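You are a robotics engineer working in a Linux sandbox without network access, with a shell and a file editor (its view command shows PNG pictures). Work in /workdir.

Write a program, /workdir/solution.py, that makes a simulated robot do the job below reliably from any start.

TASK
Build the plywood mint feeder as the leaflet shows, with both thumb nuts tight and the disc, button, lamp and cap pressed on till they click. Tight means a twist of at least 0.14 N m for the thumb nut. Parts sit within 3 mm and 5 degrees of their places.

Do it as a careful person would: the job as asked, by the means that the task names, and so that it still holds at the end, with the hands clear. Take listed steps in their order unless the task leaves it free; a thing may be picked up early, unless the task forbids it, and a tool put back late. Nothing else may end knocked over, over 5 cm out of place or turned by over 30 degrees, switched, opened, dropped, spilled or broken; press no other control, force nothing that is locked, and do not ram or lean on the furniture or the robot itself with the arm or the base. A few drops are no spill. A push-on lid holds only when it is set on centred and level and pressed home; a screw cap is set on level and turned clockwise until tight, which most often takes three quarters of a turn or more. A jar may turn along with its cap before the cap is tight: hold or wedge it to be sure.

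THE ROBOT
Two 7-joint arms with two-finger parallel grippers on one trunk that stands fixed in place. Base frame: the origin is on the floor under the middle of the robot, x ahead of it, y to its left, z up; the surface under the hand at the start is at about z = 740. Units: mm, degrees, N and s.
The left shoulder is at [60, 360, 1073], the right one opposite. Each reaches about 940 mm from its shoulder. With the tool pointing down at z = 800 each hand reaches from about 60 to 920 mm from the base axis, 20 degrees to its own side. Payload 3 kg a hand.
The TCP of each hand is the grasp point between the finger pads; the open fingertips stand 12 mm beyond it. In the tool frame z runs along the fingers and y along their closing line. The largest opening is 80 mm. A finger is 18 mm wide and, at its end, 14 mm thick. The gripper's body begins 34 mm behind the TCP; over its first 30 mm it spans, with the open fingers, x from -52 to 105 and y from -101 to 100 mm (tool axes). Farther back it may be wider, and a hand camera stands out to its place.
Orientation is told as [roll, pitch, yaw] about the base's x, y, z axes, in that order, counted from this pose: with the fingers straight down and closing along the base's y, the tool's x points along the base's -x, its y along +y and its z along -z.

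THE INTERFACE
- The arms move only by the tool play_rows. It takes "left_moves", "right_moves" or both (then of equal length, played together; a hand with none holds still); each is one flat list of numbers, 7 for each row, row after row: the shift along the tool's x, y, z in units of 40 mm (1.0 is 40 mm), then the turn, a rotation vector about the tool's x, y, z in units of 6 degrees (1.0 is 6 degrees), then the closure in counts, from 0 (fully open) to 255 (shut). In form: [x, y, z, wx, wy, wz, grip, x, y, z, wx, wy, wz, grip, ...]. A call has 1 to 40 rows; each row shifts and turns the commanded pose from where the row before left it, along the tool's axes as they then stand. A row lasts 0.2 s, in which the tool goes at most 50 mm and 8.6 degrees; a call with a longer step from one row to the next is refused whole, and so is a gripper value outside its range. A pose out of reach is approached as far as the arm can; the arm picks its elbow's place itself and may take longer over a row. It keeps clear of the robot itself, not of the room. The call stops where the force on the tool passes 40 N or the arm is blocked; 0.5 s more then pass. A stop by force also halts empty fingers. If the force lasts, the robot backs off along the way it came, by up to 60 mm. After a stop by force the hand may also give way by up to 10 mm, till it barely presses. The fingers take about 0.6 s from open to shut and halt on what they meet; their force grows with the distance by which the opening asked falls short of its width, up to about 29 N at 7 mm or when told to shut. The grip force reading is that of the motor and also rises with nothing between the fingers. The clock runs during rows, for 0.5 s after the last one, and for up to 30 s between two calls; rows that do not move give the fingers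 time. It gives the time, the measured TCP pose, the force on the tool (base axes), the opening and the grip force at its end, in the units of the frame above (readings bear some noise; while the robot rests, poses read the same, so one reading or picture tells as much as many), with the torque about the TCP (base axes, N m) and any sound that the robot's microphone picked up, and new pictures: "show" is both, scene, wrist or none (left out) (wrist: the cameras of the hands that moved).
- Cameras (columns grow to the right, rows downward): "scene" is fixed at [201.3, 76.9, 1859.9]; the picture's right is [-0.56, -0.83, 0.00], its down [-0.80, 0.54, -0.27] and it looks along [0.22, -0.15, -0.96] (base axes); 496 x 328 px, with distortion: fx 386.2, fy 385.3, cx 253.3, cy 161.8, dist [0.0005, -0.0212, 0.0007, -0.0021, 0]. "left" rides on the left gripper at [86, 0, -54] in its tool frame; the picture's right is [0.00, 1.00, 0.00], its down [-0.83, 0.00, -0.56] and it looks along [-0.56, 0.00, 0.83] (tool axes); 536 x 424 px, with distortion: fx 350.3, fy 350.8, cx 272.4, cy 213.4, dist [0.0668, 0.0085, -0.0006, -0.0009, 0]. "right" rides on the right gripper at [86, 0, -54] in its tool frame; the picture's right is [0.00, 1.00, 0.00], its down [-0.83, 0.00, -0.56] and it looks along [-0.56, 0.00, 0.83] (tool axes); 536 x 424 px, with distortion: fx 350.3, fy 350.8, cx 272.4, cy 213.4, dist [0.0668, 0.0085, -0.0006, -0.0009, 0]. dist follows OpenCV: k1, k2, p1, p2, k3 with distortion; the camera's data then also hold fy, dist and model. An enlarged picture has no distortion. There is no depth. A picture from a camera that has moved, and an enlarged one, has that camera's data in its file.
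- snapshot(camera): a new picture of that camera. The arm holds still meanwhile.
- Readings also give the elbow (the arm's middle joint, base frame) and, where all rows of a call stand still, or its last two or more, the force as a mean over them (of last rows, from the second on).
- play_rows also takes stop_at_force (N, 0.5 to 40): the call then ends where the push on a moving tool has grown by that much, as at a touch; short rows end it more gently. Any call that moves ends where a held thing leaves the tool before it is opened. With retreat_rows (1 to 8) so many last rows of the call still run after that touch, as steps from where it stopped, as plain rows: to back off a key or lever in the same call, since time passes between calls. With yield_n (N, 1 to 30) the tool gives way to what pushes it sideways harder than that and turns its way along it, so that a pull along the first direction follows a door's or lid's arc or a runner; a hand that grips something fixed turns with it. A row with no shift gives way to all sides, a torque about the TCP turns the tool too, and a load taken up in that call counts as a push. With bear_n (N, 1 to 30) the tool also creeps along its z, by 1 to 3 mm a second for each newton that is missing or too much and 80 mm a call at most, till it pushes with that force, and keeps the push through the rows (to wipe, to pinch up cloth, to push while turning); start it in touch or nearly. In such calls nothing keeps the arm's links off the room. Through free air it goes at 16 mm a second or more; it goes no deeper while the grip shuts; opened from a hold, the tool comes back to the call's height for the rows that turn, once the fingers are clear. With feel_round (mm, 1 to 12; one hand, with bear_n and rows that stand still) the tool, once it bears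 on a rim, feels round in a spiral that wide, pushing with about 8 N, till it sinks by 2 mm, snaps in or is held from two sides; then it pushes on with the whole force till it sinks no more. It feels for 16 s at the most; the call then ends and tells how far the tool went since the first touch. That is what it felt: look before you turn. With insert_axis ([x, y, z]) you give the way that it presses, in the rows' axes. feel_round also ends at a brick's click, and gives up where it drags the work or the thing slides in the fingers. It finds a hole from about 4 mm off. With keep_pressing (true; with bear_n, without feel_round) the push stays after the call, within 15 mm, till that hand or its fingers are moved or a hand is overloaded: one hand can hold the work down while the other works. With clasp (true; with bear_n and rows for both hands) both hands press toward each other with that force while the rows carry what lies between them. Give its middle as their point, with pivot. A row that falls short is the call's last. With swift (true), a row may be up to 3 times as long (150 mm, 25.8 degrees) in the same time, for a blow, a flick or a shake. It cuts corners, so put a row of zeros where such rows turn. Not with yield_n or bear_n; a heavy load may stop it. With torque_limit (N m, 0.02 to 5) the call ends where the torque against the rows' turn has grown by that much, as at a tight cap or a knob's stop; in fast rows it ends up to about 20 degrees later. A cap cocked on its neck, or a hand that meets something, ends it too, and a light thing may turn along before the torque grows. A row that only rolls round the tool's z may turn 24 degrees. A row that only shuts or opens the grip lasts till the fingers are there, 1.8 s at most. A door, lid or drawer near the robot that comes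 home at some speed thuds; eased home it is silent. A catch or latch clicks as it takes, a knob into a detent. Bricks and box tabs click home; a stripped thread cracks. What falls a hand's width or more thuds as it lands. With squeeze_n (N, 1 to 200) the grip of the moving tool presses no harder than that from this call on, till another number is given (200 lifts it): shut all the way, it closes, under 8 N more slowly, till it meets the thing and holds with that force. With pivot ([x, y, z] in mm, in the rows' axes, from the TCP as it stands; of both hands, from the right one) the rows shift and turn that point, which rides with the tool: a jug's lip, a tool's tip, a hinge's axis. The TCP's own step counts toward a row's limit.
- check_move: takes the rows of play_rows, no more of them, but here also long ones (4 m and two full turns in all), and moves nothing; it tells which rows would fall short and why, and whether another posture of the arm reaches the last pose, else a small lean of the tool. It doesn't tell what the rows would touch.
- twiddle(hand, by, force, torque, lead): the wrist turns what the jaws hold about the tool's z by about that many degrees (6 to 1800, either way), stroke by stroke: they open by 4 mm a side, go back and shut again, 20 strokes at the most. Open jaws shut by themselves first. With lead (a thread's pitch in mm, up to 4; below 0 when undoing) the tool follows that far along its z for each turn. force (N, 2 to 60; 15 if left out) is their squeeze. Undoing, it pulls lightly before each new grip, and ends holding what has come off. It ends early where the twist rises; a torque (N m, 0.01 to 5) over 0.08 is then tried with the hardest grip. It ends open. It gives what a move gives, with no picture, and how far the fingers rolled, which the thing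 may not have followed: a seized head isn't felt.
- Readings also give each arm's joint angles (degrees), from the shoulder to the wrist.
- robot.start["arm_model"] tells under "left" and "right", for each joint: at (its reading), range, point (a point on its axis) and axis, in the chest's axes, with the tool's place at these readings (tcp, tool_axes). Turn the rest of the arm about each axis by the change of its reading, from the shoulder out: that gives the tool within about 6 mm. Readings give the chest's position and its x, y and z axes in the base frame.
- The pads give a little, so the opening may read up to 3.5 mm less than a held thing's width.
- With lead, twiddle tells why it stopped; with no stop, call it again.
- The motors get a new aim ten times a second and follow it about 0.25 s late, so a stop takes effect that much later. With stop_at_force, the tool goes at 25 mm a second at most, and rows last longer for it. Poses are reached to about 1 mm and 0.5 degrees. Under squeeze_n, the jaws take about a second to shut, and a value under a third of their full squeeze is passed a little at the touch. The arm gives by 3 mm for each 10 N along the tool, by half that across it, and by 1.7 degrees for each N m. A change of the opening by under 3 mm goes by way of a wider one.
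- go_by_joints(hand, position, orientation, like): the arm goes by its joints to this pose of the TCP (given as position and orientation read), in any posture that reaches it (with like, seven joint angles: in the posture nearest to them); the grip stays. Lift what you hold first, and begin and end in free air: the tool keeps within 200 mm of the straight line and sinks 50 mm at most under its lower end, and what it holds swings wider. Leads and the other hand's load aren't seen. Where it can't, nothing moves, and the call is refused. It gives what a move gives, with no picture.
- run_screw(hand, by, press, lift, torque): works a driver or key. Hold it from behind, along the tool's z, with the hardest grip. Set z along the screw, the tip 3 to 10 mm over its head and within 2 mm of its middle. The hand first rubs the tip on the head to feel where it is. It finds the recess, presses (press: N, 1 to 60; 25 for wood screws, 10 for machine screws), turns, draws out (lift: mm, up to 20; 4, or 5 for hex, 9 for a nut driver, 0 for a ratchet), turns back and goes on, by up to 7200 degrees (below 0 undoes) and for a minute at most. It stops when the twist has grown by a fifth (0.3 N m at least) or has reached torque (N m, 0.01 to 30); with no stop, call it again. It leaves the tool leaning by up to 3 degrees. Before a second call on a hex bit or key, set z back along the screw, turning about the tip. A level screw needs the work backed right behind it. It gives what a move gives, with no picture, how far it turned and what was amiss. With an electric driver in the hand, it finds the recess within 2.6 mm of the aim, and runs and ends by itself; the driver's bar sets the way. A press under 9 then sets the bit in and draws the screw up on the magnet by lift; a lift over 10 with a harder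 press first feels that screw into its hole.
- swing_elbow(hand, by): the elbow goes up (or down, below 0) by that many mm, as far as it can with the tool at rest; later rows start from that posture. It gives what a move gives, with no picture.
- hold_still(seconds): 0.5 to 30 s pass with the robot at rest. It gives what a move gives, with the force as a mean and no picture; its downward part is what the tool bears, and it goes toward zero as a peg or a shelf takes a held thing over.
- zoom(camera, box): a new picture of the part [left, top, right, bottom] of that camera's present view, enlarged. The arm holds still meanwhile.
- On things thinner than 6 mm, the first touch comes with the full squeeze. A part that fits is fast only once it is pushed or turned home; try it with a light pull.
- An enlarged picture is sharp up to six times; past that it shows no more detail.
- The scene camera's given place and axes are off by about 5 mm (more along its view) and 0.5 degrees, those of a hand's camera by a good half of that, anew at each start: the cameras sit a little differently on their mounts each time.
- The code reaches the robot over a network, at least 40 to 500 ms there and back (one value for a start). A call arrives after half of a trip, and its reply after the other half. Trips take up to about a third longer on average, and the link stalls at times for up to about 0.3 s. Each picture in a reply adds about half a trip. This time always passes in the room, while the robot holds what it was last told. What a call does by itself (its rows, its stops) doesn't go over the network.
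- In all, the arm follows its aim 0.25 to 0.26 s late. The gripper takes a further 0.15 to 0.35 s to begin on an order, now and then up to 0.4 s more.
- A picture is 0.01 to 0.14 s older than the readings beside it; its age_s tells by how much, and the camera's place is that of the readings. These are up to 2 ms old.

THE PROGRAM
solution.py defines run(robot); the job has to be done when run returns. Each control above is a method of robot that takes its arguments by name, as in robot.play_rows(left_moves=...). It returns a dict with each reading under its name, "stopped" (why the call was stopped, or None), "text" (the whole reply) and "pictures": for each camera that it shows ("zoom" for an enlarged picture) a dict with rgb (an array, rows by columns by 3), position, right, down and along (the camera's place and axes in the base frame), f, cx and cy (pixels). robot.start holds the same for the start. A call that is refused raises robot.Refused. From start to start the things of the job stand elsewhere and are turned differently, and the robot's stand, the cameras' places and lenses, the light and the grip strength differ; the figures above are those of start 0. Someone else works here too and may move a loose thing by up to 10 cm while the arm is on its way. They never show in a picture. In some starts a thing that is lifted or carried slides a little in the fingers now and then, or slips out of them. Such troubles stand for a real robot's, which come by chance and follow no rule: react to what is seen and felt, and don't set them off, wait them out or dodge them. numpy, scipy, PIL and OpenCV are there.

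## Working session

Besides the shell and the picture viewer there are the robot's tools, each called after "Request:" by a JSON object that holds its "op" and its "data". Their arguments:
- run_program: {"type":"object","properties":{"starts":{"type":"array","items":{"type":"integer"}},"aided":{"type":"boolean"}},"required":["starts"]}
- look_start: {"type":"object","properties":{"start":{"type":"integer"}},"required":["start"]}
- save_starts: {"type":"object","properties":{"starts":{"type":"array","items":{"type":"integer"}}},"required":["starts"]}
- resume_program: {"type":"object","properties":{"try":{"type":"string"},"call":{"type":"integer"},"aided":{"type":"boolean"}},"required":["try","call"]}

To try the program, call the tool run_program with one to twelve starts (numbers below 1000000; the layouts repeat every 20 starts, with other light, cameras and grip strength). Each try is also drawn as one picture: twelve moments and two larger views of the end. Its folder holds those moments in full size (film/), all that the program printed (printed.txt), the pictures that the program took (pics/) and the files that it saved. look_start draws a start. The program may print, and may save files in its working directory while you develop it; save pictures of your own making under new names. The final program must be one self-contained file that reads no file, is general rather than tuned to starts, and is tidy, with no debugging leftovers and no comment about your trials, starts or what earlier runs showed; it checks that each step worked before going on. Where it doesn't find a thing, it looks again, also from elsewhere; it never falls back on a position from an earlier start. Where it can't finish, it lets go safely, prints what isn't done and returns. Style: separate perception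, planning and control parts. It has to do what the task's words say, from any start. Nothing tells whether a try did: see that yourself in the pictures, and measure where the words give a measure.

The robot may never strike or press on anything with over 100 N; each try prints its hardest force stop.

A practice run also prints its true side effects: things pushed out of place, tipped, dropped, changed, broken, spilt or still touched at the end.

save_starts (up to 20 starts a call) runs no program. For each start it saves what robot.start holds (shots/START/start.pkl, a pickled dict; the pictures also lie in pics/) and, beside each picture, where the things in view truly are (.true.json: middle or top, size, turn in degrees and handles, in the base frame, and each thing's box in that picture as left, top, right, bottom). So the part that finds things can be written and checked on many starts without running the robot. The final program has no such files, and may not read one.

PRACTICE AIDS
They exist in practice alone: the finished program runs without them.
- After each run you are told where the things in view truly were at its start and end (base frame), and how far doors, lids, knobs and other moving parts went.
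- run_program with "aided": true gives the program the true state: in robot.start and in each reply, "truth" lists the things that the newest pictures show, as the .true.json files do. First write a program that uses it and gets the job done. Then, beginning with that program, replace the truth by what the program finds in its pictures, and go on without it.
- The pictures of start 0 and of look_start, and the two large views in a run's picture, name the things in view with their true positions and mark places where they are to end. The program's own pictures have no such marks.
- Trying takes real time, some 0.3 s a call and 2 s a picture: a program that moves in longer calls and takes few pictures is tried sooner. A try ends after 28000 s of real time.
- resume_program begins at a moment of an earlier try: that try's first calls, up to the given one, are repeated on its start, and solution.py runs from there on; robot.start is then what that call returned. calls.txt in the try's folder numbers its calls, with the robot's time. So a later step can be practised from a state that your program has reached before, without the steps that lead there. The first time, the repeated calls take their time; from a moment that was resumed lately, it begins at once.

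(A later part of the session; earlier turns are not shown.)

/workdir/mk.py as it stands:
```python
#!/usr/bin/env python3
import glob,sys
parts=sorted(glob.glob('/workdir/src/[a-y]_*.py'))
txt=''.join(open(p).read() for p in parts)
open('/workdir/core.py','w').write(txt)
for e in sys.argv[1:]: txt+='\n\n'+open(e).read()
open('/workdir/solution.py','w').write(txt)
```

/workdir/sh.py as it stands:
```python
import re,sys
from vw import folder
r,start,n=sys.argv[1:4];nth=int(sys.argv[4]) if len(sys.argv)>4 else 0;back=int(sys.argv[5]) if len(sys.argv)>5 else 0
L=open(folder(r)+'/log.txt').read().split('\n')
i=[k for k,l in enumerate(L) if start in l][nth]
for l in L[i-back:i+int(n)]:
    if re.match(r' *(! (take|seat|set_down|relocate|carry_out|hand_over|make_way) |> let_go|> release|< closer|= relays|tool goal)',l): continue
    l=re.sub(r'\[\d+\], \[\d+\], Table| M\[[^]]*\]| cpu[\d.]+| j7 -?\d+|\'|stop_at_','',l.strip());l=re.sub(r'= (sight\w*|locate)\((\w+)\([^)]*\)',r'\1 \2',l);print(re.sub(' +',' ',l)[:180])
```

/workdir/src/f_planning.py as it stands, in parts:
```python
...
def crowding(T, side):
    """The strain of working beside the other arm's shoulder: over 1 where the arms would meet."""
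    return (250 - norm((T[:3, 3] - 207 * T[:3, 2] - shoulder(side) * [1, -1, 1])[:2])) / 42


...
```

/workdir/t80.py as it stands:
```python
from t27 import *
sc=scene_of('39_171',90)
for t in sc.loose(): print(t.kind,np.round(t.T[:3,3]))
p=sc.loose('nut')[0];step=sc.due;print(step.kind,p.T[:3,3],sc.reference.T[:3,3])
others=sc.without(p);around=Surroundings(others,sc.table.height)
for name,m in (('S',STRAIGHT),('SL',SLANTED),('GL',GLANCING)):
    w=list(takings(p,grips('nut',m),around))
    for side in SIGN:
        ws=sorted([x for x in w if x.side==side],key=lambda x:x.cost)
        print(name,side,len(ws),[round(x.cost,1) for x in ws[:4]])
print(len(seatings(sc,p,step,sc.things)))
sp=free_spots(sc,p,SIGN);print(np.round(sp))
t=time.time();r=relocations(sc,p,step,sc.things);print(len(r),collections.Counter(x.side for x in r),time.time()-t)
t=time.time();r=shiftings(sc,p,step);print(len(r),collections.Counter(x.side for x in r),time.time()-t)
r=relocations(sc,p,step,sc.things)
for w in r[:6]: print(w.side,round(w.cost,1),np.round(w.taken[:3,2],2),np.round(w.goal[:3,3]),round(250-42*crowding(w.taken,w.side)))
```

```bash
cd /workdir; for r in 34_151 27_111; do python3 sh.py $r 'attempt(step:nut' 9 1 | cut -c1-200; done; python3 sh.py 39_171 'attempt(step:nut' 14 0 | cut -c1-200; grep -n "^#38[0-9]" runs/039_start171/log.txt | cut -c1-520 | head -5; sed -n 1,60p dev.py
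```

```text
> attempt(step:nut)
> take(way[nut right w20 gap32 room8.0 c2.1 lean0 (366.8 -115.9 868.4 y114.9 t0.0)])
#394 804s R15 [ 559.6 -623.5 817.9] F[0.1 0.6 0.4] w31.7
sight nut, view87, 110) -> True (559.8 -622.6 740.0 y30.0 t0.0) 
> grasp(nut(559.8 -622.6 740.0 y30.0 t0.0), Grip, 740.00)
#396 808s R4 [ 558.9 -622.7 771. ] F[ 0.3 -0.5 0.2] w31.7 {force: 4}
#397 808s R1 [ 559.7 -622.2 771.1] F[-0.1 0.1 0. ] w31.7 {force: 4}
#398 811s R9 [ 560.2 -620.1 756.6] F[0. 0.3 0.1] w31.7 {force: 5}
#399 812s R1 [ 560.1 -620.2 756.6] F[ 0.4 -0.5 0.1] w19.1
> attempt(step:nut)
#333 740s R17 [ 338.2 -640.2 1050.3] F[-0.2 -0.1 0.5] w80.1
#334 740s check_move left hand would fall short: row 14, 15, 16, 17 (row 14: the arm would meet the other arm; short by 49.0 mm and 0.0 degrees; another posture of the arm reaches 
#335 740s check_move left hand would fall short: row 14, 15, 16, 17 (row 14: the arm would meet the robots body; short by 20.0 mm and 0.0 degrees; another posture of the arm reache
> take(way[nut left w20 gap32 room8.0 c4.5 lean0 (481.7 -122.5 868.5 y-96.3 t0.0)])
#337 750s L40 [ 227.2 -315.9 832.9] F[-0.7 0.2 0.6] w31.2
#338 751s L1 [ 226.9 -316.1 819.6] F[ 0. 0.9 -0.3] w31.2
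sight nut, view91, 110) -> True (227.0 -315.4 740.0 y-135.7 t0.0) 
> grasp(nut(227.0 -315.4 740.0 y-135.7 t0.0), Grip)
> attempt(step:nut)
> take(way[nut right w20 gap32 room8.0 c2.1 lean0 (369.0 -111.2 868.4 y114.2 t0.0)])
#329 642s R18 [ 484.9 -555.7 817.9] F[-0.7 -0.5 0.6] w31.3
sight nut, view85, 110) -> True (486.7 -554.8 740.0 y-90.0 t0.0) 
> grasp(nut(486.7 -554.8 740.0 y-90.0 t0.0), Grip, 740.00)
#331 645s R4 [ 485.5 -554.7 773. ] F[-0.2 -0.1 0.8] w31.3 {force: 4}
#332 647s R9 [ 485.3 -554.9 757.8] F[-0.3 -0.5 0.1] w31.3 {force: 5}
#333 648s R1 [ 485.3 -554.8 757.6] F[ 0.4 -0.5 -0.2] w18.8
#334 650s R3 [ 485.6 -554.4 787.6] F[-1. -0.9 -0.2] w18.8 {force: 12}
> seat(right, step:nut, -150.00)
#335 655s R23 [ 368.9 -111.3 941.9] F[-1.1 0. -0.2] w18.8
sight_held nut, view86, False) -> 0.92 (367.7 -111.2 924.1 y114.9 t0.7) 
= sight_feeder(view87, 0.50) -> True deck(428.6 -91.4 832.1 y-96.0 t0.0) 
# ---- development wrapper ----
import sys,os,time,pickle,traceback
np.set_printoptions(precision=2,suppress=True,linewidth=250)
_NAMES={'feeder base':'base','side wall':'wall','cross brace':'brace','servo plate':'plate','controller board':'board','block battery':'battery','catch dish':'dish','hopper bridge':'bridge','feeder deck':'deck','servo':'servo','spacer':'spacer','hopper tube':'tube','start button':'button','pilot lamp':'lamp','thumb nut':'nut','pocket disc':'disc','hopper cap':'cap','leaflet':'leaflet'}
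class _D: n=0;depth=0;f=None;B=None;truth=[];t0=time.time();k=0;clock=0;cpu=0
def _log(*a):
    print('  '*_D.depth+' '.join(str(x) for x in a),file=_D.f,flush=True)
def _p(T): return '(%.1f %.1f %.1f y%.1f t%.1f)'%(*T[:3,3],yaw_of(T),tilt_of(T))
def _s(x):
    if isinstance(x,Thing): return x.kind+_p(x.T)
    if isinstance(x,Step): return 'step:'+x.kind
    if isinstance(x,Transfer): return 'way[%s %s w%.0f gap%.0f room%.1f c%.1f lean%.0f %s]'%(x.part.kind,x.side,x.grip.width,x.gap,x.room,x.cost,180-tilt_of(x.taken),_p(x.goal) if x.goal is not None else '')
    if isinstance(x,Hand): return x.side
    if isinstance(x,View): return 'view%d'%getattr(x,'k',-1)
    if isinstance(x,np.ndarray): return _p(x) if x.shape==(4,4) else str(x) if x.size<7 else 'arr'
    if isinstance(x,(list,tuple)): return '[%d]'%len(x) if len(x)>2 or (x and not isinstance(x[0],(Transfer,View))) else '['+','.join(map(_s,x))+']'
    if isinstance(x,(float,np.floating)): return '%.2f'%x
    if isinstance(x,(int,str,bool,np.bool_)) or x is None: return str(x)
    return type(x).__name__
def _true(t):
    c=[(norm(np.array(o['centre'])-t.middle),o) for o in _D.truth if _NAMES.get(o['name'])==t.kind and 'centre' in o]
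    if not c: return ''
    d,o=min(c,key=lambda a:a[0]);return 'belief-truth %s yaw %.1f'%(t.middle-o['centre'],wrap(yaw_of(t.T)-o.get('yaw',0),180))
class _Spy:
    def __init__(s,r): s.r=r;s.start=r.start;s.Refused=r.Refused
    def __getattr__(s,k):
        f=getattr(s.r,k)
        def g(**a):
            _D.n+=1;r=f(**a)
            if r.get('truth'): _D.truth=r['truth']
            _D.clock=r.get('clock',_D.clock)
            x=[l for l in r.get('text','').split('\n') if l and not l.startswith(('clock','left_','right_','chest','stops so far','left joints','right joints','stopped in row'))]
            if k in('zoom','snapshot') or 'every row is in reach' in r.get('text',''): return r
            o={q:v for q,v in a.items() if not q.endswith('_moves')};t=''
            for side in SIGN:
                if side+'_position' in r and (side+'_moves' in a or a.get('hand')==side):
                    t+=' %s%d %s F%s M%s w%.1f j7 %.0f'%(side[0].upper(),len(a.get(side+'_moves',[]))//7,np.array(r[side+'_position']),np.array(r[side+'_contact_force']),np.array(r[side+'_moment']),r[side+'_width'],r[side+'_joint angles'][6])
            st=r.get('stopped') or ''
            _log('#%d %.0fs %s'%(_D.n,_D.clock,k.replace('play_rows','')),t,o or '','TOUCH' if 'asked' in st else ('STOP '+st[:160]) if st else '',r.get('heard',''),' | '.join(l for l in x if 'truth' not in l and not l.startswith('stopped'))[:260])
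            return r
        return g
def _trace(c,name,after=None):
    f=getattr(c,name) if c else globals()[name]
    def g(*a,**k):
        t=time.process_time();n=_D.n
        head='%s(%s)'%(name,', '.join([_s(x) for x in a[1 if c else 0:]]+[_s(x) for x in k.values()]))
        if after is None: _log('>',head)
        _D.depth+=1
        try: r=f(*a,**k)
        except Exception as e: _D.depth-=1;_log('!',name,type(e).__name__,e);raise
        _D.depth-=1
        if after: _log('=',head,'->',_s(r),after(a,r),'cpu%.1f'%(time.process_time()-t))
        elif r is not None and not isinstance(r,Hand): _log('<',name,_s(r))
        return r
    setattr(c,name,g) if c else globals().__setitem__(name,g)
for _n in 'get_bearings survey find_feeder seek look_round hand_over take set_down relocate seat let_go make_way attempt withdraw check_walls confirm closer'.split(): _trace(Builder,_n)
for _n in 'grasp insert screw release take_over'.split(): _trace(Hand,_n)
for _n in 'sight sight_held sight_fitted locate'.split(): _trace(Scene,_n,lambda a,r:_p(a[1].T)+' '+_true(a[1]))
for _n in 'glimpse oddities mark_bumps'.split(): _trace(Scene,_n,lambda a,r:str(np.round(r)) if r else '')
for _n in 'sight_feeder seek_feeder'.split(): _trace(Scene,_n,lambda a,r:_s(a[0].reference)+' '+_true(a[0].reference))
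```

```bash
cd /workdir; sed -i 's/return (250 - norm((T\[:3, 3\] - 207/return (227 - norm((T[:3, 3] - 207/' src/f_planning.py; grep -n "227" src/f_planning.py; python3 mk.py dev.py; sed -i 's/250-42/227-42/' t80.py; python3 t80.py | tail -9; cp -r src bak/src_040
```

```text
80:    return (227 - norm((T[:3, 3] - 207 * T[:3, 2] - shoulder(side) * [1, -1, 1])[:2])) / 42
 [ 570. -280.  740.]]
27 Counter({'left': 27}) 0.764033317565918
29 Counter({'left': 29}) 2.0065109729766846
left 9.1 [-0.25 -0.08 -0.97] [ 570. -280.  740.] 229
left 9.3 [-0.25  0.06 -0.97] [ 570. -280.  740.] 224
left 9.3 [-0.22 -0.14 -0.97] [ 570. -280.  740.] 227
left 9.3 [-0.26 -0.01 -0.97] [ 570. -280.  740.] 228
left 9.3 [-0.26 -0.01 -0.97] [ 570. -280.  740.] 228
left 9.5 [-0.26 -0.01 -0.97] [ 570. -280.  740.] 228
```

Request:
{"op": "run_program", "data": {"starts": [171]}}

```text
start 171: the program ran to its end; ended at 948 s after 469 calls; force stops 0; side effects: none; picture: runs/040_start171/film.png
truly, at the start (base frame, mm): feeder base middle [428.0, -91.0, 751.0], turned -96.0 degrees; side wall middle [320.0, 125.0, 790.0], turned -90.0 degrees; cross brace middle [288.0, 255.0, 758.0], turned -90.0 degrees; side wall middle [320.0, 75.0, 790.0], turned -90.0 degrees; cross brace middle [332.0, 255.0, 758.0], turned -90.0 degrees; servo plate middle [410.0, 255.0, 759.0], turned -90.0 degrees; controller board middle [440.0, 101.0, 756.0], turned -90.0 degrees; block battery middle [562.0, 256.0, 749.0], turned 44.0 degrees; catch dish middle [565.0, -10.0, 750.0], turned 166.0 degrees; hopper bridge middle [282.0, -90.0, 759.0], turned 0.0 degrees; feeder deck middle [335.0, -340.0, 785.0], turned -90.0 degrees; servo middle [258.0, -207.0, 766.0], turned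 -176.0 degrees; spacer middle [690.0, -416.0, 752.0], turned -79.0 degrees; hopper tube middle [558.0, -145.0, 782.0], turned 22.0 degrees; start button middle [563.0, -524.0, 756.0], turned -98.0 degrees; pilot lamp middle [504.0, -514.0, 756.0], turned -177.0 degrees
truly, at the end (base frame, mm): feeder base middle [428.0, -91.0, 751.0], turned -96.0 degrees; side wall middle [433.0, -42.0, 791.0], turned -96.0 degrees; side wall middle [423.0, -141.0, 791.0], turned -96.0 degrees; catch dish middle [393.0, -78.0, 757.0], turned -173.0 degrees; hopper bridge middle [425.0, -117.0, 866.0], turned 84.0 degrees; feeder deck middle [428.0, -91.0, 855.0], turned -96.0 degrees; hopper tube middle [425.0, -117.0, 887.0], turned -114.0 degrees; start button middle [398.0, -161.0, 836.0], turned 97.0 degrees; pilot lamp middle [442.0, -166.0, 836.0], turned -150.0 degrees; thumb nut middle [369.0, -111.0, 876.0], turned -22.0 degrees; thumb nut middle [482.0, -123.0, 876.0], turned 44.0 degrees; pocket disc middle [429.0, -82.0, 848.0], turned -96.0 degrees; hopper cap middle [425.0, -117.0, 928.0], turned -115.0 degrees
The feeder is built.
calls 469 clock 948 real 1746 cpu 62
```

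```bash
cd /workdir; diff -rq src bak/src_040; python3 mk.py; cp solution.py bak/solution_040.py; awk 'length>120' solution.py | wc -l; wc -l solution.py; python3 -m py_compile solution.py && echo ok; grep -n -i -E "open\(|pickle|truth|_log|debug" solution.py; grep -n -E "make_way|relocate\(|Setback|Failure" runs/040_start171/log.txt | cut -c1-200; uptime; ls runs | tail -3
```

```text
0
2792 solution.py
ok
2265:    def open(self, width):
2272:        self.open(width)
2277:        self.open(self.width + 8 if self.load else self.gap)
559:  > make_way([1], step:nut)
564:    > relocate(way[nut left w20 gap32 room8.0 c9.3 lean15 (570.0 -280.0 740.0 y30.0 t0.0)])
 23:49:42 up 11:40,  0 users,  load average: 0.00, 0.00, 0.00
039_start180
039_start181
040_start171
```

View /workdir/runs/040_start171/film.png

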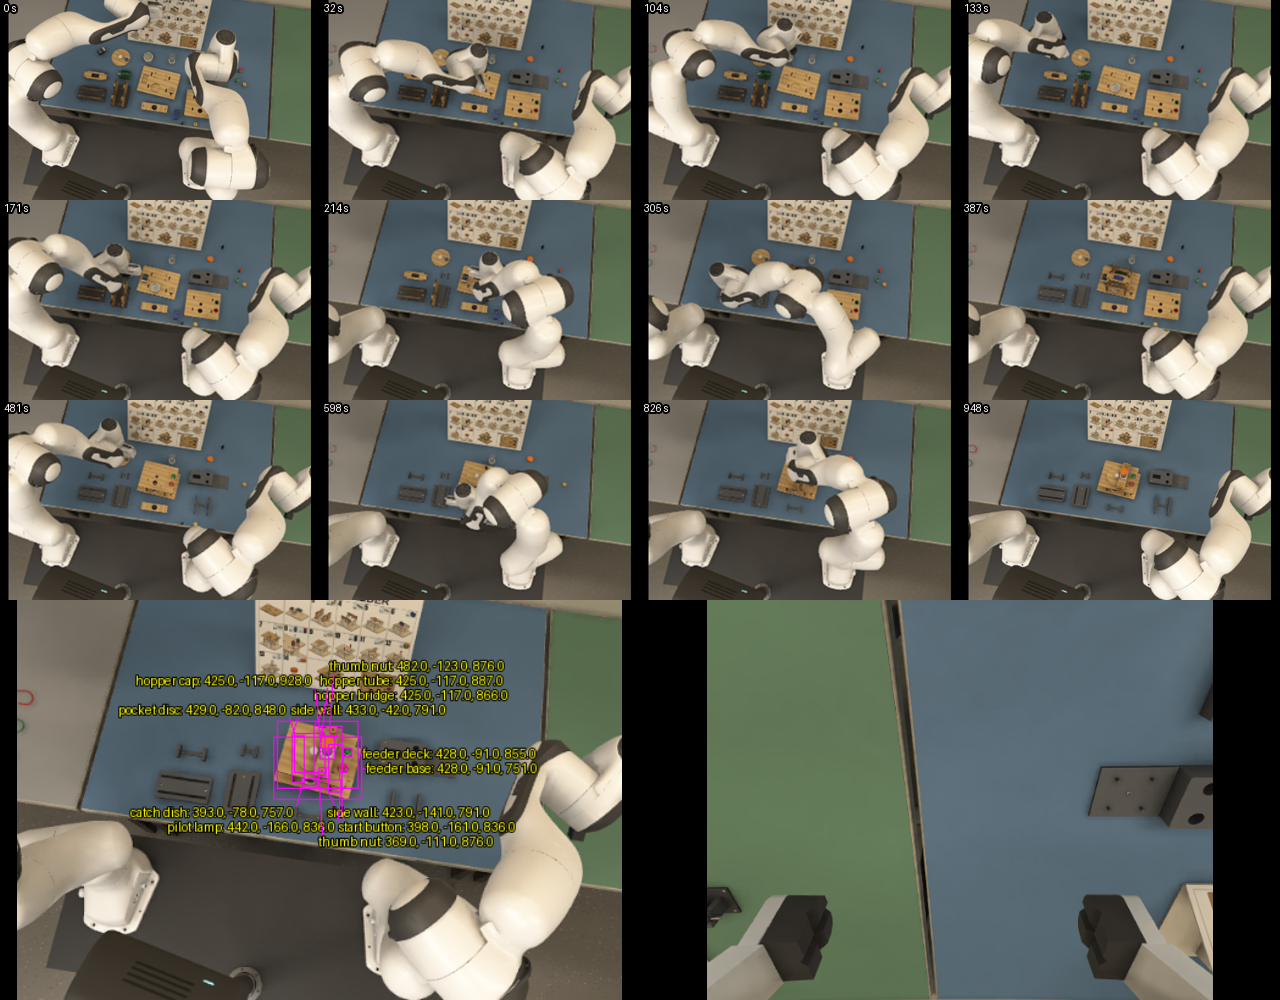

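Request:
{"op": "run_program", "data": {"starts": [182,183,184,185,186,187,188,189,190,191,192,193]}}

```text
start 182: the program ran to its end; ended at 918 s after 489 calls; force stops 0; side effects: none; picture: runs/041_start182/film.png
truly, at the start (base frame, mm): feeder base middle [631.0, -45.0, 751.0], turned -91.0 degrees; side wall middle [520.0, 175.0, 790.0], turned -90.0 degrees; cross brace middle [488.0, 305.0, 758.0], turned -90.0 degrees; side wall middle [520.0, 125.0, 790.0], turned -90.0 degrees; cross brace middle [532.0, 305.0, 758.0], turned -90.0 degrees; servo plate middle [610.0, 305.0, 759.0], turned -90.0 degrees; controller board middle [818.0, 275.0, 746.0], turned -138.0 degrees; block battery middle [685.0, 246.0, 749.0], turned -64.0 degrees; catch dish middle [774.0, -47.0, 750.0], turned -115.0 degrees; hopper bridge middle [482.0, -40.0, 759.0], turned 0.0 degrees; feeder deck middle [535.0, -290.0, 785.0], turned -90.0 degrees; servo middle [653.0, -521.0, 766.0], turned -5.0 degrees; spacer middle [631.0, -462.0, 752.0], turned 94.0 degrees; spacer middle [763.0, -474.0, 752.0], turned 122.0 degrees; hopper tube middle [841.0, -260.0, 782.0], turned 178.0 degrees; start button middle [801.0, -321.0, 756.0], turned -179.0 degrees
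truly, at the end (base frame, mm): feeder base middle [630.0, -45.0, 751.0], turned -91.0 degrees; side wall middle [629.0, -95.0, 791.0], turned -91.0 degrees; side wall middle [631.0, 5.0, 791.0], turned -91.0 degrees; catch dish middle [595.0, -34.0, 757.0], turned 16.0 degrees; hopper bridge middle [629.0, -72.0, 866.0], turned 89.0 degrees; feeder deck middle [630.0, -45.0, 855.0], turned -91.0 degrees; hopper tube middle [629.0, -72.0, 887.0], turned 29.0 degrees; start button middle [607.0, -118.0, 836.0], turned -46.0 degrees; pilot lamp middle [651.0, -119.0, 836.0], turned -160.0 degrees; thumb nut middle [573.0, -70.0, 876.0], turned -17.0 degrees; thumb nut middle [687.0, -72.0, 876.0], turned 95.0 degrees; pocket disc middle [631.0, -35.0, 848.0], turned -91.0 degrees; hopper cap middle [629.0, -72.0, 928.0], turned 165.0 degrees
The feeder is built.

start 183: the program ran to its end; ended at 1208 s after 513 calls; force stops 0; side effects: none; picture: runs/041_start183/film.png
truly, at the start (base frame, mm): feeder base middle [511.0, -73.0, 751.0], turned -92.0 degrees; side wall middle [420.0, 125.0, 790.0], turned -90.0 degrees; cross brace middle [388.0, 255.0, 758.0], turned -90.0 degrees; side wall middle [420.0, 75.0, 790.0], turned -90.0 degrees; cross brace middle [432.0, 255.0, 758.0], turned -90.0 degrees; servo plate middle [510.0, 255.0, 759.0], turned -90.0 degrees; controller board middle [556.0, 119.0, 756.0], turned 89.0 degrees; block battery middle [600.0, 333.0, 749.0], turned 80.0 degrees; catch dish middle [678.0, 222.0, 750.0], turned 107.0 degrees; hopper bridge middle [382.0, -90.0, 759.0], turned 0.0 degrees; feeder deck middle [435.0, -340.0, 785.0], turned -90.0 degrees; servo middle [731.0, -332.0, 766.0], turned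 -139.0 degrees; spacer middle [353.0, -480.0, 752.0], turned 124.0 degrees; spacer middle [654.0, -213.0, 752.0], turned -46.0 degrees; hopper tube middle [662.0, -69.0, 782.0], turned -141.0 degrees; start button middle [540.0, -512.0, 756.0], turned 126.0 degrees
truly, at the end (base frame, mm): feeder base middle [510.0, -73.0, 751.0], turned -92.0 degrees; side wall middle [512.0, -23.0, 791.0], turned -92.0 degrees; side wall middle [507.0, -123.0, 791.0], turned -92.0 degrees; catch dish middle [474.0, -62.0, 757.0], turned 49.0 degrees; hopper bridge middle [508.0, -99.0, 866.0], turned -92.0 degrees; feeder deck middle [509.0, -73.0, 855.0], turned -92.0 degrees; hopper tube middle [508.0, -99.0, 887.0], turned 148.0 degrees; start button middle [484.0, -145.0, 836.0], turned 112.0 degrees; pilot lamp middle [528.0, -147.0, 836.0], turned -98.0 degrees; thumb nut middle [565.0, -101.0, 876.0], turned 64.0 degrees; thumb nut middle [451.0, -96.0, 876.0], turned 67.0 degrees; pocket disc middle [510.0, -63.0, 848.0], turned -93.0 degrees; hopper cap middle [508.0, -99.0, 928.0], turned -65.0 degrees
Taking up the nut again: the fingers do not close on the nut as they should.
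Taking up the nut again: the nut does not lie as it was first seen.
The feeder is built.

start 184: the program ran to its end; ended at 1114 s after 552 calls; force stops 0; side effects: none; picture: runs/041_start184/film.png
truly, at the start (base frame, mm): feeder base middle [420.0, -40.0, 751.0], turned -90.0 degrees; side wall middle [320.0, 175.0, 790.0], turned -90.0 degrees; cross brace middle [288.0, 305.0, 758.0], turned -90.0 degrees; side wall middle [320.0, 125.0, 790.0], turned -90.0 degrees; cross brace middle [332.0, 305.0, 758.0], turned -90.0 degrees; servo plate middle [410.0, 305.0, 759.0], turned -90.0 degrees; controller board middle [441.0, 147.0, 756.0], turned -93.0 degrees; block battery middle [562.0, 33.0, 749.0], turned -162.0 degrees; catch dish middle [276.0, -159.0, 750.0], turned 4.0 degrees; hopper bridge middle [282.0, -40.0, 759.0], turned 0.0 degrees; feeder deck middle [335.0, -290.0, 785.0], turned -90.0 degrees; servo middle [358.0, -473.0, 766.0], turned 21.0 degrees; spacer middle [476.0, -371.0, 757.0], turned 163.0 degrees; spacer middle [435.0, -452.0, 752.0], turned 45.0 degrees; hopper tube middle [541.0, -33.0, 782.0], turned 158.0 degrees; start button middle [563.0, -259.0, 756.0], turned 97.0 degrees
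truly, at the end (base frame, mm): feeder base middle [412.0, -36.0, 751.0], turned -90.0 degrees; side wall middle [413.0, 14.0, 791.0], turned 89.0 degrees; side wall middle [412.0, -86.0, 791.0], turned -91.0 degrees; hopper bridge middle [412.0, -62.0, 866.0], turned -91.0 degrees; feeder deck middle [412.0, -36.0, 855.0], turned -91.0 degrees; hopper tube middle [412.0, -62.0, 887.0], turned 31.0 degrees; start button middle [389.0, -109.0, 836.0], turned -40.0 degrees; pilot lamp middle [433.0, -109.0, 836.0], turned 169.0 degrees; thumb nut middle [355.0, -61.0, 876.0], turned -54.0 degrees; thumb nut middle [469.0, -63.0, 876.0], turned 3.0 degrees; pocket disc middle [413.0, -26.0, 848.0], turned -74.0 degrees; hopper cap middle [412.0, -62.0, 928.0], turned -168.0 degrees
Taking up the servo again: the servo has left the right hand.
Taking up the servo again: the servo has left the right hand.
Taking up the button again: the button does not lie as it was first seen.
Taking up the button again: the button does not lie as it was first seen.
The feeder is built.

start 185: the program ran to its end; ended at 1151 s after 601 calls; force stops 0; side effects: none; picture: runs/041_start185/film.png
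truly, at the start (base frame, mm): feeder base middle [463.0, 76.0, 751.0], turned -90.0 degrees; side wall middle [370.0, 275.0, 790.0], turned -90.0 degrees; cross brace middle [338.0, 405.0, 758.0], turned -90.0 degrees; side wall middle [370.0, 225.0, 790.0], turned -90.0 degrees; cross brace middle [382.0, 405.0, 758.0], turned -90.0 degrees; servo plate middle [460.0, 405.0, 759.0], turned -90.0 degrees; controller board middle [493.0, 251.0, 756.0], turned -90.0 degrees; block battery middle [567.0, 389.0, 749.0], turned -128.0 degrees; catch dish middle [686.0, 373.0, 750.0], turned 81.0 degrees; hopper bridge middle [332.0, 60.0, 759.0], turned 0.0 degrees; feeder deck middle [385.0, -190.0, 785.0], turned -90.0 degrees; servo middle [720.0, -347.0, 766.0], turned -133.0 degrees; spacer middle [686.0, -210.0, 752.0], turned -43.0 degrees; spacer middle [583.0, -210.0, 752.0], turned -120.0 degrees; hopper tube middle [593.0, 71.0, 782.0], turned -76.0 degrees; start button middle [402.0, -70.0, 756.0], turned -77.0 degrees
truly, at the end (base frame, mm): feeder base middle [463.0, 76.0, 751.0], turned -90.0 degrees; side wall middle [463.0, 126.0, 791.0], turned -90.0 degrees; side wall middle [463.0, 26.0, 791.0], turned -90.0 degrees; block battery middle [462.0, 154.0, 756.0], turned -90.0 degrees; catch dish middle [427.0, 85.0, 757.0], turned -20.0 degrees; hopper bridge middle [463.0, 49.0, 866.0], turned 90.0 degrees; feeder deck middle [463.0, 76.0, 855.0], turned -90.0 degrees; spacer middle [406.0, 50.0, 850.0], turned -107.0 degrees; hopper tube middle [463.0, 49.0, 887.0], turned -172.0 degrees; start button middle [441.0, 3.0, 836.0], turned 179.0 degrees; pilot lamp middle [485.0, 3.0, 836.0], turned -49.0 degrees; thumb nut middle [406.0, 50.0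, 876.0], turned -174.0 degrees; thumb nut middle [520.0, 49.0, 876.0], turned -162.0 degrees; pocket disc middle [464.0, 86.0, 848.0], turned -91.0 degrees; hopper cap middle [463.0, 49.0, 928.0], turned -124.0 degrees
Taking up the battery again: the battery has left the left hand.
Taking up the battery again: the battery has left the left hand.
Taking up the board again: the board does not show where it was.
Taking up the board again: the board has left the left hand.
Taking up the button again: the button does not lie as it was first seen.
Taking up the lamp again: the lamp does not lie as it was first seen.
The feeder is built.

start 186: the program ran to its end; ended at 1199 s after 503 calls; force stops 0; side effects: none; picture: runs/041_start186/film.png
truly, at the start (base frame, mm): feeder base middle [462.0, -38.0, 751.0], turned -79.0 degrees; side wall middle [370.0, 175.0, 790.0], turned -90.0 degrees; cross brace middle [338.0, 305.0, 758.0], turned -90.0 degrees; side wall middle [370.0, 125.0, 790.0], turned -90.0 degrees; cross brace middle [382.0, 305.0, 758.0], turned -90.0 degrees; servo plate middle [460.0, 305.0, 759.0], turned -90.0 degrees; controller board middle [494.0, 145.0, 756.0], turned -82.0 degrees; block battery middle [659.0, 314.0, 749.0], turned -93.0 degrees; catch dish middle [611.0, 51.0, 750.0], turned -167.0 degrees; hopper bridge middle [332.0, -40.0, 759.0], turned 0.0 degrees; feeder deck middle [385.0, -290.0, 785.0], turned -90.0 degrees; servo middle [712.0, -233.0, 766.0], turned -130.0 degrees; spacer middle [407.0, -444.0, 752.0], turned -21.0 degrees; spacer middle [649.0, -294.0, 752.0], turned -144.0 degrees; hopper tube middle [535.0, 277.0, 782.0], turned 170.0 degrees; start button middle [613.0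, -168.0, 756.0], turned 171.0 degrees
truly, at the end (base frame, mm): feeder base middle [462.0, -38.0, 751.0], turned -79.0 degrees; side wall middle [452.0, 11.0, 791.0], turned 101.0 degrees; cross brace middle [408.0, -48.0, 817.0], turned -79.0 degrees; side wall middle [471.0, -87.0, 791.0], turned -79.0 degrees; catch dish middle [424.0, -35.0, 757.0], turned -161.0 degrees; hopper bridge middle [467.0, -64.0, 866.0], turned -79.0 degrees; feeder deck middle [461.0, -38.0, 855.0], turned -79.0 degrees; spacer middle [411.0, -75.0, 850.0], turned 55.0 degrees; hopper tube middle [466.0, -64.0, 887.0], turned 36.0 degrees; start button middle [454.0, -114.0, 836.0], turned -4.0 degrees; pilot lamp middle [497.0, -105.0, 836.0], turned -153.0 degrees; thumb nut middle [522.0, -52.0, 876.0], turned -20.0 degrees; thumb nut middle [410.0, -74.0, 876.0], turned -44.0 degrees; pocket disc middle [460.0, -29.0, 848.0], turned -78.0 degrees; hopper cap middle [466.0, -64.0, 928.0], turned -78.0 degrees
Taking up the dish again: the nut does not show where it was.
Taking up the dish again: the dish has left the right hand.
Taking up the spacer again: the spacer does not lie as it was first seen.
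Taking up the spacer again: the spacer does not lie as it was first seen.
The feeder is built.

start 187: the program ran to its end; ended at 1008 s after 488 calls; force stops 0; side effects: none; picture: runs/041_start187/film.png
truly, at the start (base frame, mm): feeder base middle [431.0, -12.0, 751.0], turned -88.0 degrees; side wall middle [320.0, 225.0, 790.0], turned -90.0 degrees; cross brace middle [288.0, 355.0, 758.0], turned -90.0 degrees; side wall middle [320.0, 175.0, 790.0], turned -90.0 degrees; cross brace middle [332.0, 355.0, 758.0], turned -90.0 degrees; servo plate middle [410.0, 355.0, 759.0], turned -90.0 degrees; controller board middle [532.0, 316.0, 746.0], turned -180.0 degrees; block battery middle [481.0, 419.0, 749.0], turned 127.0 degrees; catch dish middle [589.0, -10.0, 750.0], turned -97.0 degrees; hopper bridge middle [282.0, 10.0, 759.0], turned 0.0 degrees; feeder deck middle [335.0, -240.0, 785.0], turned -90.0 degrees; servo middle [231.0, -166.0, 766.0], turned -112.0 degrees; spacer middle [611.0, -170.0, 752.0], turned 73.0 degrees; spacer middle [601.0, -300.0, 752.0], turned -128.0 degrees; hopper tube middle [586.0, -102.0, 782.0], turned -137.0 degrees; start button middle [549.0, -165.0, 756.0], turned 107.0 degrees
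truly, at the end (base frame, mm): feeder base middle [430.0, -14.0, 751.0], turned -89.0 degrees; side wall middle [430.0, 36.0, 791.0], turned -89.0 degrees; hopper bridge middle [432.0, -40.0, 866.0], turned -89.0 degrees; feeder deck middle [431.0, -14.0, 855.0], turned -89.0 degrees; hopper tube middle [432.0, -40.0, 887.0], turned -164.0 degrees; start button middle [410.0, -87.0, 836.0], turned 151.0 degrees; pilot lamp middle [454.0, -87.0, 836.0], turned 162.0 degrees; thumb nut middle [374.0, -41.0, 876.0], turned 62.0 degrees; thumb nut middle [488.0, -39.0, 876.0], turned -64.0 degrees; pocket disc middle [430.0, -4.0, 848.0], turned -89.0 degrees; hopper cap middle [432.0, -40.0, 928.0], turned 66.0 degrees
The feeder is built.

start 188: the program ran to its end; ended at 1213 s after 544 calls; force stops 0; side effects: none; picture: runs/041_start188/film.png
truly, at the start (base frame, mm): feeder base middle [497.0, -112.0, 751.0], turned 108.0 degrees; side wall middle [370.0, 125.0, 790.0], turned -90.0 degrees; cross brace middle [338.0, 255.0, 758.0], turned -90.0 degrees; side wall middle [370.0, 75.0, 790.0], turned -90.0 degrees; servo plate middle [460.0, 255.0, 759.0], turned -90.0 degrees; controller board middle [310.0, 24.0, 746.0], turned -10.0 degrees; block battery middle [569.0, 307.0, 749.0], turned 142.0 degrees; catch dish middle [557.0, 220.0, 750.0], turned 157.0 degrees; hopper bridge middle [332.0, -90.0, 759.0], turned 0.0 degrees; feeder deck middle [385.0, -340.0, 785.0], turned -90.0 degrees; servo middle [482.0, 60.0, 766.0], turned 176.0 degrees; spacer middle [684.0, -434.0, 752.0], turned 122.0 degrees; spacer middle [288.0, -249.0, 752.0], turned -63.0 degrees; hopper tube middle [635.0, -309.0, 782.0], turned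 -90.0 degrees; start button middle [636.0, -434.0, 756.0], turned -63.0 degrees; pilot lamp middle [385.0, -474.0, 756.0], turned -139.0 degrees
truly, at the end (base frame, mm): feeder base middle [496.0, -112.0, 751.0], turned 108.0 degrees; side wall middle [481.0, -65.0, 791.0], turned 108.0 degrees; cross brace middle [548.0, -95.0, 817.0], turned -72.0 degrees; side wall middle [512.0, -160.0, 791.0], turned -72.0 degrees; cross brace middle [445.0, -129.0, 817.0], turned -72.0 degrees; controller board middle [464.0, -124.0, 763.0], turned 108.0 degrees; block battery middle [520.0, -186.0, 756.0], turned 108.0 degrees; catch dish middle [535.0, -110.0, 757.0], turned 162.0 degrees; hopper bridge middle [488.0, -87.0, 866.0], turned 108.0 degrees; feeder deck middle [496.0, -112.0, 855.0], turned 108.0 degrees; spacer middle [542.0, -69.0, 850.0], turned 82.0 degrees; spacer middle [435.0, -105.0, 850.0], turned 105.0 degrees; hopper tube middle [488.0, -87.0, 887.0], turned -178.0 degrees; start button middle [495.0, -36.0, 836.0], turned -104.0 degrees; pilot lamp middle [453.0, -50.0, 836.0], turned -102.0 degrees; thumb nut middle [542.0, -70.0, 876.0], turned -164.0 degrees
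The feeder is built.

start 189: the program ran to its end; ended at 1069 s after 497 calls; force stops 0; side effects: none; picture: runs/041_start189/film.png
truly, at the start (base frame, mm): feeder base middle [529.0, 28.0, 751.0], turned -94.0 degrees; side wall middle [420.0, 225.0, 790.0], turned -90.0 degrees; cross brace middle [388.0, 355.0, 758.0], turned -90.0 degrees; side wall middle [420.0, 175.0, 790.0], turned -90.0 degrees; cross brace middle [432.0, 355.0, 758.0], turned -90.0 degrees; servo plate middle [510.0, 355.0, 759.0], turned -90.0 degrees; controller board middle [536.0, 196.0, 756.0], turned -87.0 degrees; block battery middle [710.0, 367.0, 749.0], turned -75.0 degrees; catch dish middle [673.0, 78.0, 750.0], turned -87.0 degrees; hopper bridge middle [382.0, 10.0, 759.0], turned 0.0 degrees; feeder deck middle [435.0, -240.0, 785.0], turned -90.0 degrees; servo middle [553.0, -411.0, 750.0], turned 173.0 degrees; spacer middle [538.0, -157.0, 752.0], turned 45.0 degrees; spacer middle [425.0, -11.0, 752.0], turned 91.0 degrees; hopper tube middle [649.0, -87.0, 782.0], turned 15.0 degrees; start button middle [384.0, -100.0, 756.0], turned 31.0 degrees
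truly, at the end (base frame, mm): feeder base middle [529.0, 27.0, 751.0], turned -94.0 degrees; side wall middle [533.0, 77.0, 791.0], turned -94.0 degrees; side wall middle [525.0, -22.0, 791.0], turned -94.0 degrees; catch dish middle [493.0, 39.0, 757.0], turned -135.0 degrees; hopper bridge middle [527.0, 2.0, 866.0], turned 85.0 degrees; feeder deck middle [529.0, 27.0, 855.0], turned -94.0 degrees; spacer middle [470.0, 6.0, 850.0], turned -42.0 degrees; spacer middle [583.0, -3.0, 850.0], turned -147.0 degrees; hopper tube middle [526.0, 2.0, 887.0], turned 74.0 degrees; start button middle [501.0, -44.0, 836.0], turned 55.0 degrees; pilot lamp middle [545.0, -47.0, 836.0], turned 171.0 degrees; thumb nut middle [584.0, -3.0, 876.0], turned -28.0 degrees; pocket disc middle [530.0, 38.0, 848.0], turned -94.0 degrees; hopper cap middle [526.0, 2.0, 928.0], turned -163.0 degrees
Taking up the dish again: the dish does not lie as it was first seen.
Taking up the dish again: the dish does not lie as it was first seen.
The feeder is built.

start 190: the program ran to its end; ended at 1085 s after 556 calls; force stops 0; side effects: none; picture: runs/041_start190/film.png
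truly, at the start (base frame, mm): feeder base middle [626.0, -28.0, 751.0], turned -95.0 degrees; side wall middle [520.0, 175.0, 790.0], turned -90.0 degrees; cross brace middle [488.0, 305.0, 758.0], turned -90.0 degrees; side wall middle [520.0, 125.0, 790.0], turned -90.0 degrees; cross brace middle [532.0, 305.0, 758.0], turned -90.0 degrees; servo plate middle [610.0, 305.0, 759.0], turned -90.0 degrees; controller board middle [645.0, 158.0, 756.0], turned -97.0 degrees; block battery middle [763.0, 316.0, 749.0], turned -120.0 degrees; catch dish middle [765.0, 50.0, 750.0], turned -18.0 degrees; hopper bridge middle [482.0, -40.0, 759.0], turned 0.0 degrees; feeder deck middle [535.0, -290.0, 785.0], turned -90.0 degrees; servo middle [775.0, -387.0, 766.0], turned -68.0 degrees; spacer middle [635.0, -204.0, 752.0], turned -11.0 degrees; spacer middle [744.0, -441.0, 752.0], turned 28.0 degrees; hopper tube middle [769.0, -175.0, 782.0], turned 104.0 degrees; start button middle [702.0, -454.0, 756.0], turned 62.0 degrees
truly, at the end (base frame, mm): feeder base middle [626.0, -28.0, 751.0], turned -95.0 degrees; side wall middle [621.0, -77.0, 791.0], turned 84.0 degrees; side wall middle [631.0, 22.0, 791.0], turned -95.0 degrees; catch dish middle [591.0, -15.0, 757.0], turned 172.0 degrees; hopper bridge middle [622.0, -53.0, 866.0], turned -96.0 degrees; feeder deck middle [626.0, -27.0, 855.0], turned -96.0 degrees; hopper tube middle [622.0, -53.0, 887.0], turned -96.0 degrees; start button middle [597.0, -98.0, 836.0], turned 12.0 degrees; pilot lamp middle [640.0, -102.0, 836.0], turned -169.0 degrees; thumb nut middle [566.0, -48.0, 876.0], turned -30.0 degrees; thumb nut middle [680.0, -59.0, 876.0], turned 159.0 degrees; pocket disc middle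 [627.0, -18.0, 848.0], turned -95.0 degrees; hopper cap middle [622.0, -53.0, 928.0], turned -7.0 degrees
Taking up the nut again: the fingers do not close on the nut as they should.
Taking up the nut again: the nut does not lie as it was first seen.
The feeder is built.

start 191: the program ran to its end; ended at 1118 s after 546 calls; force stops 0; side effects: none; picture: runs/041_start191/film.png
truly, at the start (base frame, mm): feeder base middle [428.0, -91.0, 751.0], turned -96.0 degrees; side wall middle [320.0, 125.0, 790.0], turned -90.0 degrees; cross brace middle [288.0, 255.0, 758.0], turned -90.0 degrees; side wall middle [320.0, 75.0, 790.0], turned -90.0 degrees; cross brace middle [332.0, 255.0, 758.0], turned -90.0 degrees; servo plate middle [410.0, 255.0, 759.0], turned -90.0 degrees; controller board middle [440.0, 101.0, 756.0], turned -90.0 degrees; block battery middle [562.0, 256.0, 749.0], turned 44.0 degrees; catch dish middle [565.0, -10.0, 750.0], turned 166.0 degrees; hopper bridge middle [282.0, -90.0, 759.0], turned 0.0 degrees; feeder deck middle [335.0, -340.0, 785.0], turned -90.0 degrees; servo middle [258.0, -207.0, 766.0], turned -176.0 degrees; spacer middle [220.0, -247.0, 752.0], turned -74.0 degrees; spacer middle [690.0, -416.0, 752.0], turned -79.0 degrees; hopper tube middle [558.0, -145.0, 782.0], turned 22.0 degrees; start button middle [563.0, -524.0, 756.0], turned -98.0 degrees
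truly, at the end (base frame, mm): feeder base middle [428.0, -91.0, 751.0], turned -96.0 degrees; side wall middle [433.0, -41.0, 791.0], turned 84.0 degrees; side wall middle [423.0, -141.0, 791.0], turned -96.0 degrees; catch dish middle [393.0, -77.0, 757.0], turned -149.0 degrees; hopper bridge middle [425.0, -117.0, 866.0], turned -96.0 degrees; feeder deck middle [427.0, -91.0, 855.0], turned -96.0 degrees; spacer middle [368.0, -111.0, 850.0], turned -31.0 degrees; hopper tube middle [425.0, -118.0, 887.0], turned -168.0 degrees; thumb nut middle [368.0, -111.0, 876.0], turned -95.0 degrees; thumb nut middle [482.0, -123.0, 876.0], turned -10.0 degrees; pocket disc middle [428.0, -81.0, 848.0], turned -97.0 degrees; hopper cap middle [425.0, -118.0, 928.0], turned -130.0 degrees
Taking up the dish again: the dish has left the left hand.
Taking up the battery again: the battery has left the left hand.
Taking up the board again: the board has left the left hand.
The feeder is built.

start 192: the program ran to its end; ended at 952 s after 468 calls; force stops 0; side effects: none; picture: runs/041_start192/film.png
truly, at the start (base frame, mm): feeder base middle [418.0, -30.0, 751.0], turned -89.0 degrees; side wall middle [320.0, 175.0, 790.0], turned -90.0 degrees; cross brace middle [288.0, 305.0, 758.0], turned -90.0 degrees; side wall middle [320.0, 125.0, 790.0], turned -90.0 degrees; cross brace middle [332.0, 305.0, 758.0], turned -90.0 degrees; servo plate middle [410.0, 305.0, 759.0], turned -90.0 degrees; controller board middle [435.0, 152.0, 756.0], turned -90.0 degrees; block battery middle [365.0, 423.0, 749.0], turned -78.0 degrees; catch dish middle [578.0, -26.0, 750.0], turned -21.0 degrees; hopper bridge middle [282.0, -40.0, 759.0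], turned 0.0 degrees; feeder deck middle [335.0, -290.0, 785.0], turned -90.0 degrees; servo middle [485.0, -240.0, 769.0], turned -90.0 degrees; spacer middle [450.0, -433.0, 752.0], turned -102.0 degrees; spacer middle [460.0, -517.0, 752.0], turned 9.0 degrees; hopper tube middle [580.0, -269.0, 782.0], turned -70.0 degrees; start button middle [552.0, -205.0, 756.0], turned -27.0 degrees
truly, at the end (base frame, mm): feeder base middle [412.0, -29.0, 751.0], turned -88.0 degrees; side wall middle [410.0, 21.0, 791.0], turned -88.0 degrees; side wall middle [414.0, -79.0, 791.0], turned -88.0 degrees; catch dish middle [376.0, -20.0, 757.0], turned 38.0 degrees; hopper bridge middle [412.0, -55.0, 866.0], turned -88.0 degrees; feeder deck middle [412.0, -29.0, 855.0], turned -88.0 degrees; hopper tube middle [412.0, -55.0, 887.0], turned -20.0 degrees; start button middle [392.0, -103.0, 836.0], turned -48.0 degrees; pilot lamp middle [436.0, -101.0, 836.0], turned -122.0 degrees; thumb nut middle [356.0, -57.0, 876.0], turned -25.0 degrees; thumb nut middle [470.0, -53.0, 876.0], turned 29.0 degrees; pocket disc middle [412.0, -19.0, 848.0], turned -88.0 degrees; hopper cap middle [412.0, -55.0, 928.0], turned -115.0 degrees
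The feeder is built.

start 193: the program ran to its end; ended at 913 s after 461 calls; force stops 0; side effects: none; picture: runs/041_start193/film.png
truly, at the start (base frame, mm): feeder base middle [529.0, -88.0, 751.0], turned -89.0 degrees; side wall middle [420.0, 125.0, 790.0], turned -90.0 degrees; cross brace middle [388.0, 255.0, 758.0], turned -90.0 degrees; side wall middle [420.0, 75.0, 790.0], turned -90.0 degrees; cross brace middle [432.0, 255.0, 758.0], turned -90.0 degrees; servo plate middle [510.0, 255.0, 759.0], turned -90.0 degrees; controller board middle [535.0, 109.0, 756.0], turned -94.0 degrees; block battery middle [579.0, 231.0, 749.0], turned 6.0 degrees; catch dish middle [665.0, -40.0, 750.0], turned -16.0 degrees; hopper bridge middle [382.0, -90.0, 759.0], turned 0.0 degrees; feeder deck middle [435.0, -340.0, 785.0], turned -90.0 degrees; servo middle [684.0, -323.0, 766.0], turned 173.0 degrees; spacer middle [802.0, -405.0, 752.0], turned 137.0 degrees; spacer middle [547.0, -520.0, 752.0], turned 103.0 degrees; hopper tube middle [357.0, 25.0, 782.0], turned 36.0 degrees; start button middle [716.0, -386.0, 756.0], turned 69.0 degrees
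truly, at the end (base frame, mm): feeder base middle [530.0, -88.0, 751.0], turned -89.0 degrees; side wall middle [529.0, -38.0, 791.0], turned 91.0 degrees; side wall middle [531.0, -138.0, 791.0], turned -89.0 degrees; hopper bridge middle [531.0, -115.0, 866.0], turned 91.0 degrees; feeder deck middle [530.0, -88.0, 855.0], turned -89.0 degrees; hopper tube middle [530.0, -115.0, 887.0], turned 50.0 degrees; start button middle [509.0, -162.0, 836.0], turned -40.0 degrees; pilot lamp middle [553.0, -161.0, 836.0], turned -173.0 degrees; thumb nut middle [473.0, -115.0, 876.0], turned -74.0 degrees; thumb nut middle [587.0, -113.0, 876.0], turned 124.0 degrees; pocket disc middle [530.0, -78.0, 848.0], turned -89.0 degrees; hopper cap middle [530.0, -115.0, 928.0], turned 44.0 degrees
The feeder is built.
```

```bash
cd /workdir; cmp solution.py runs/041_start184/solution.py && echo same; grep -n '"disc"' src/*.py | cut -c1-200; ls runs/041_start184 runs/041_start184/film; ls runs/041_start184/pics | tail -30; for s in 182 183 184 185 186 187 188 189 190 191 192 193; do echo $s clicks $(grep -c -i click runs/041_start$s/calls.txt) thuds $(grep -c -i thud runs/041_start$s/calls.txt); done; tail -5 runs/041_start184/calls.txt | cut -c1-250
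```

```text
same
src/b_models.py:128:    "disc": [plywood(circle(103.9), 0, 5, [circle(23.7, 36)]), ring(21.9, 0, 5, 16.9, "white")],
src/b_models.py:168:    "disc": [(0, 163)],
src/b_models.py:177:KIT = {"leaflet": 1, "base": 1, "deck": 1, "holder": 1, "wall": 2, "disc": 1, "bridge": 1, "plate": 1, "brace": 2,
src/b_models.py:207:    Step("disc", (-10, 0, 98.5), "servo", 8, "click", (8, 14, 20)),
src/d_search.py:299:    if kind == "disc":
src/d_search.py:351:                  for turn in (range(15, 360, 15) if self.thing.kind == "disc" else [180])]
src/f_planning.py:312:    "disc": [((0, 0, 13), ANY_WAY, 21.9, 0)],
runs/041_start184:
calls.txt
film
film.png
pics
printed.txt
solution.py

runs/041_start184/film:
00_0s.png
01_48s.png
02_107s.png
03_155s.png
04_200s.png
05_288s.png
06_358s.png
07_497s.png
08_617s.png
09_849s.png
10_996s.png
11_1114s.png
497_right.json
497_right.png
501_right.json
501_right.png
509_zoom.json
509_zoom.png
517_right.json
517_right.png
524_zoom.json
524_zoom.png
525_right.json
525_right.png
561_right.json
561_right.png
564_right.json
564_right.png
573_zoom.json
573_zoom.png
574_right.json
574_right.png
581_right.json
581_right.png
584_right.json
584_right.png
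591_zoom.json
591_zoom.png
592_right.json
592_right.png
600_right.json
600_right.png
182 clicks 0 thuds 0
183 clicks 0 thuds 0
184 clicks 0 thuds 0
185 clicks 0 thuds 0
186 clicks 0 thuds 0
187 clicks 0 thuds 0
188 clicks 0 thuds 0
189 clicks 0 thuds 0
190 clicks 0 thuds 0
191 clicks 0 thuds 0
192 clicks 0 thuds 0
193 clicks 0 thuds 0
548 1105.6 s play_rows
549 1105.7 s snapshot
550 1107.0 s play_rows
551 1108.8 s play_rows
552 1113.6 s play_rows
```

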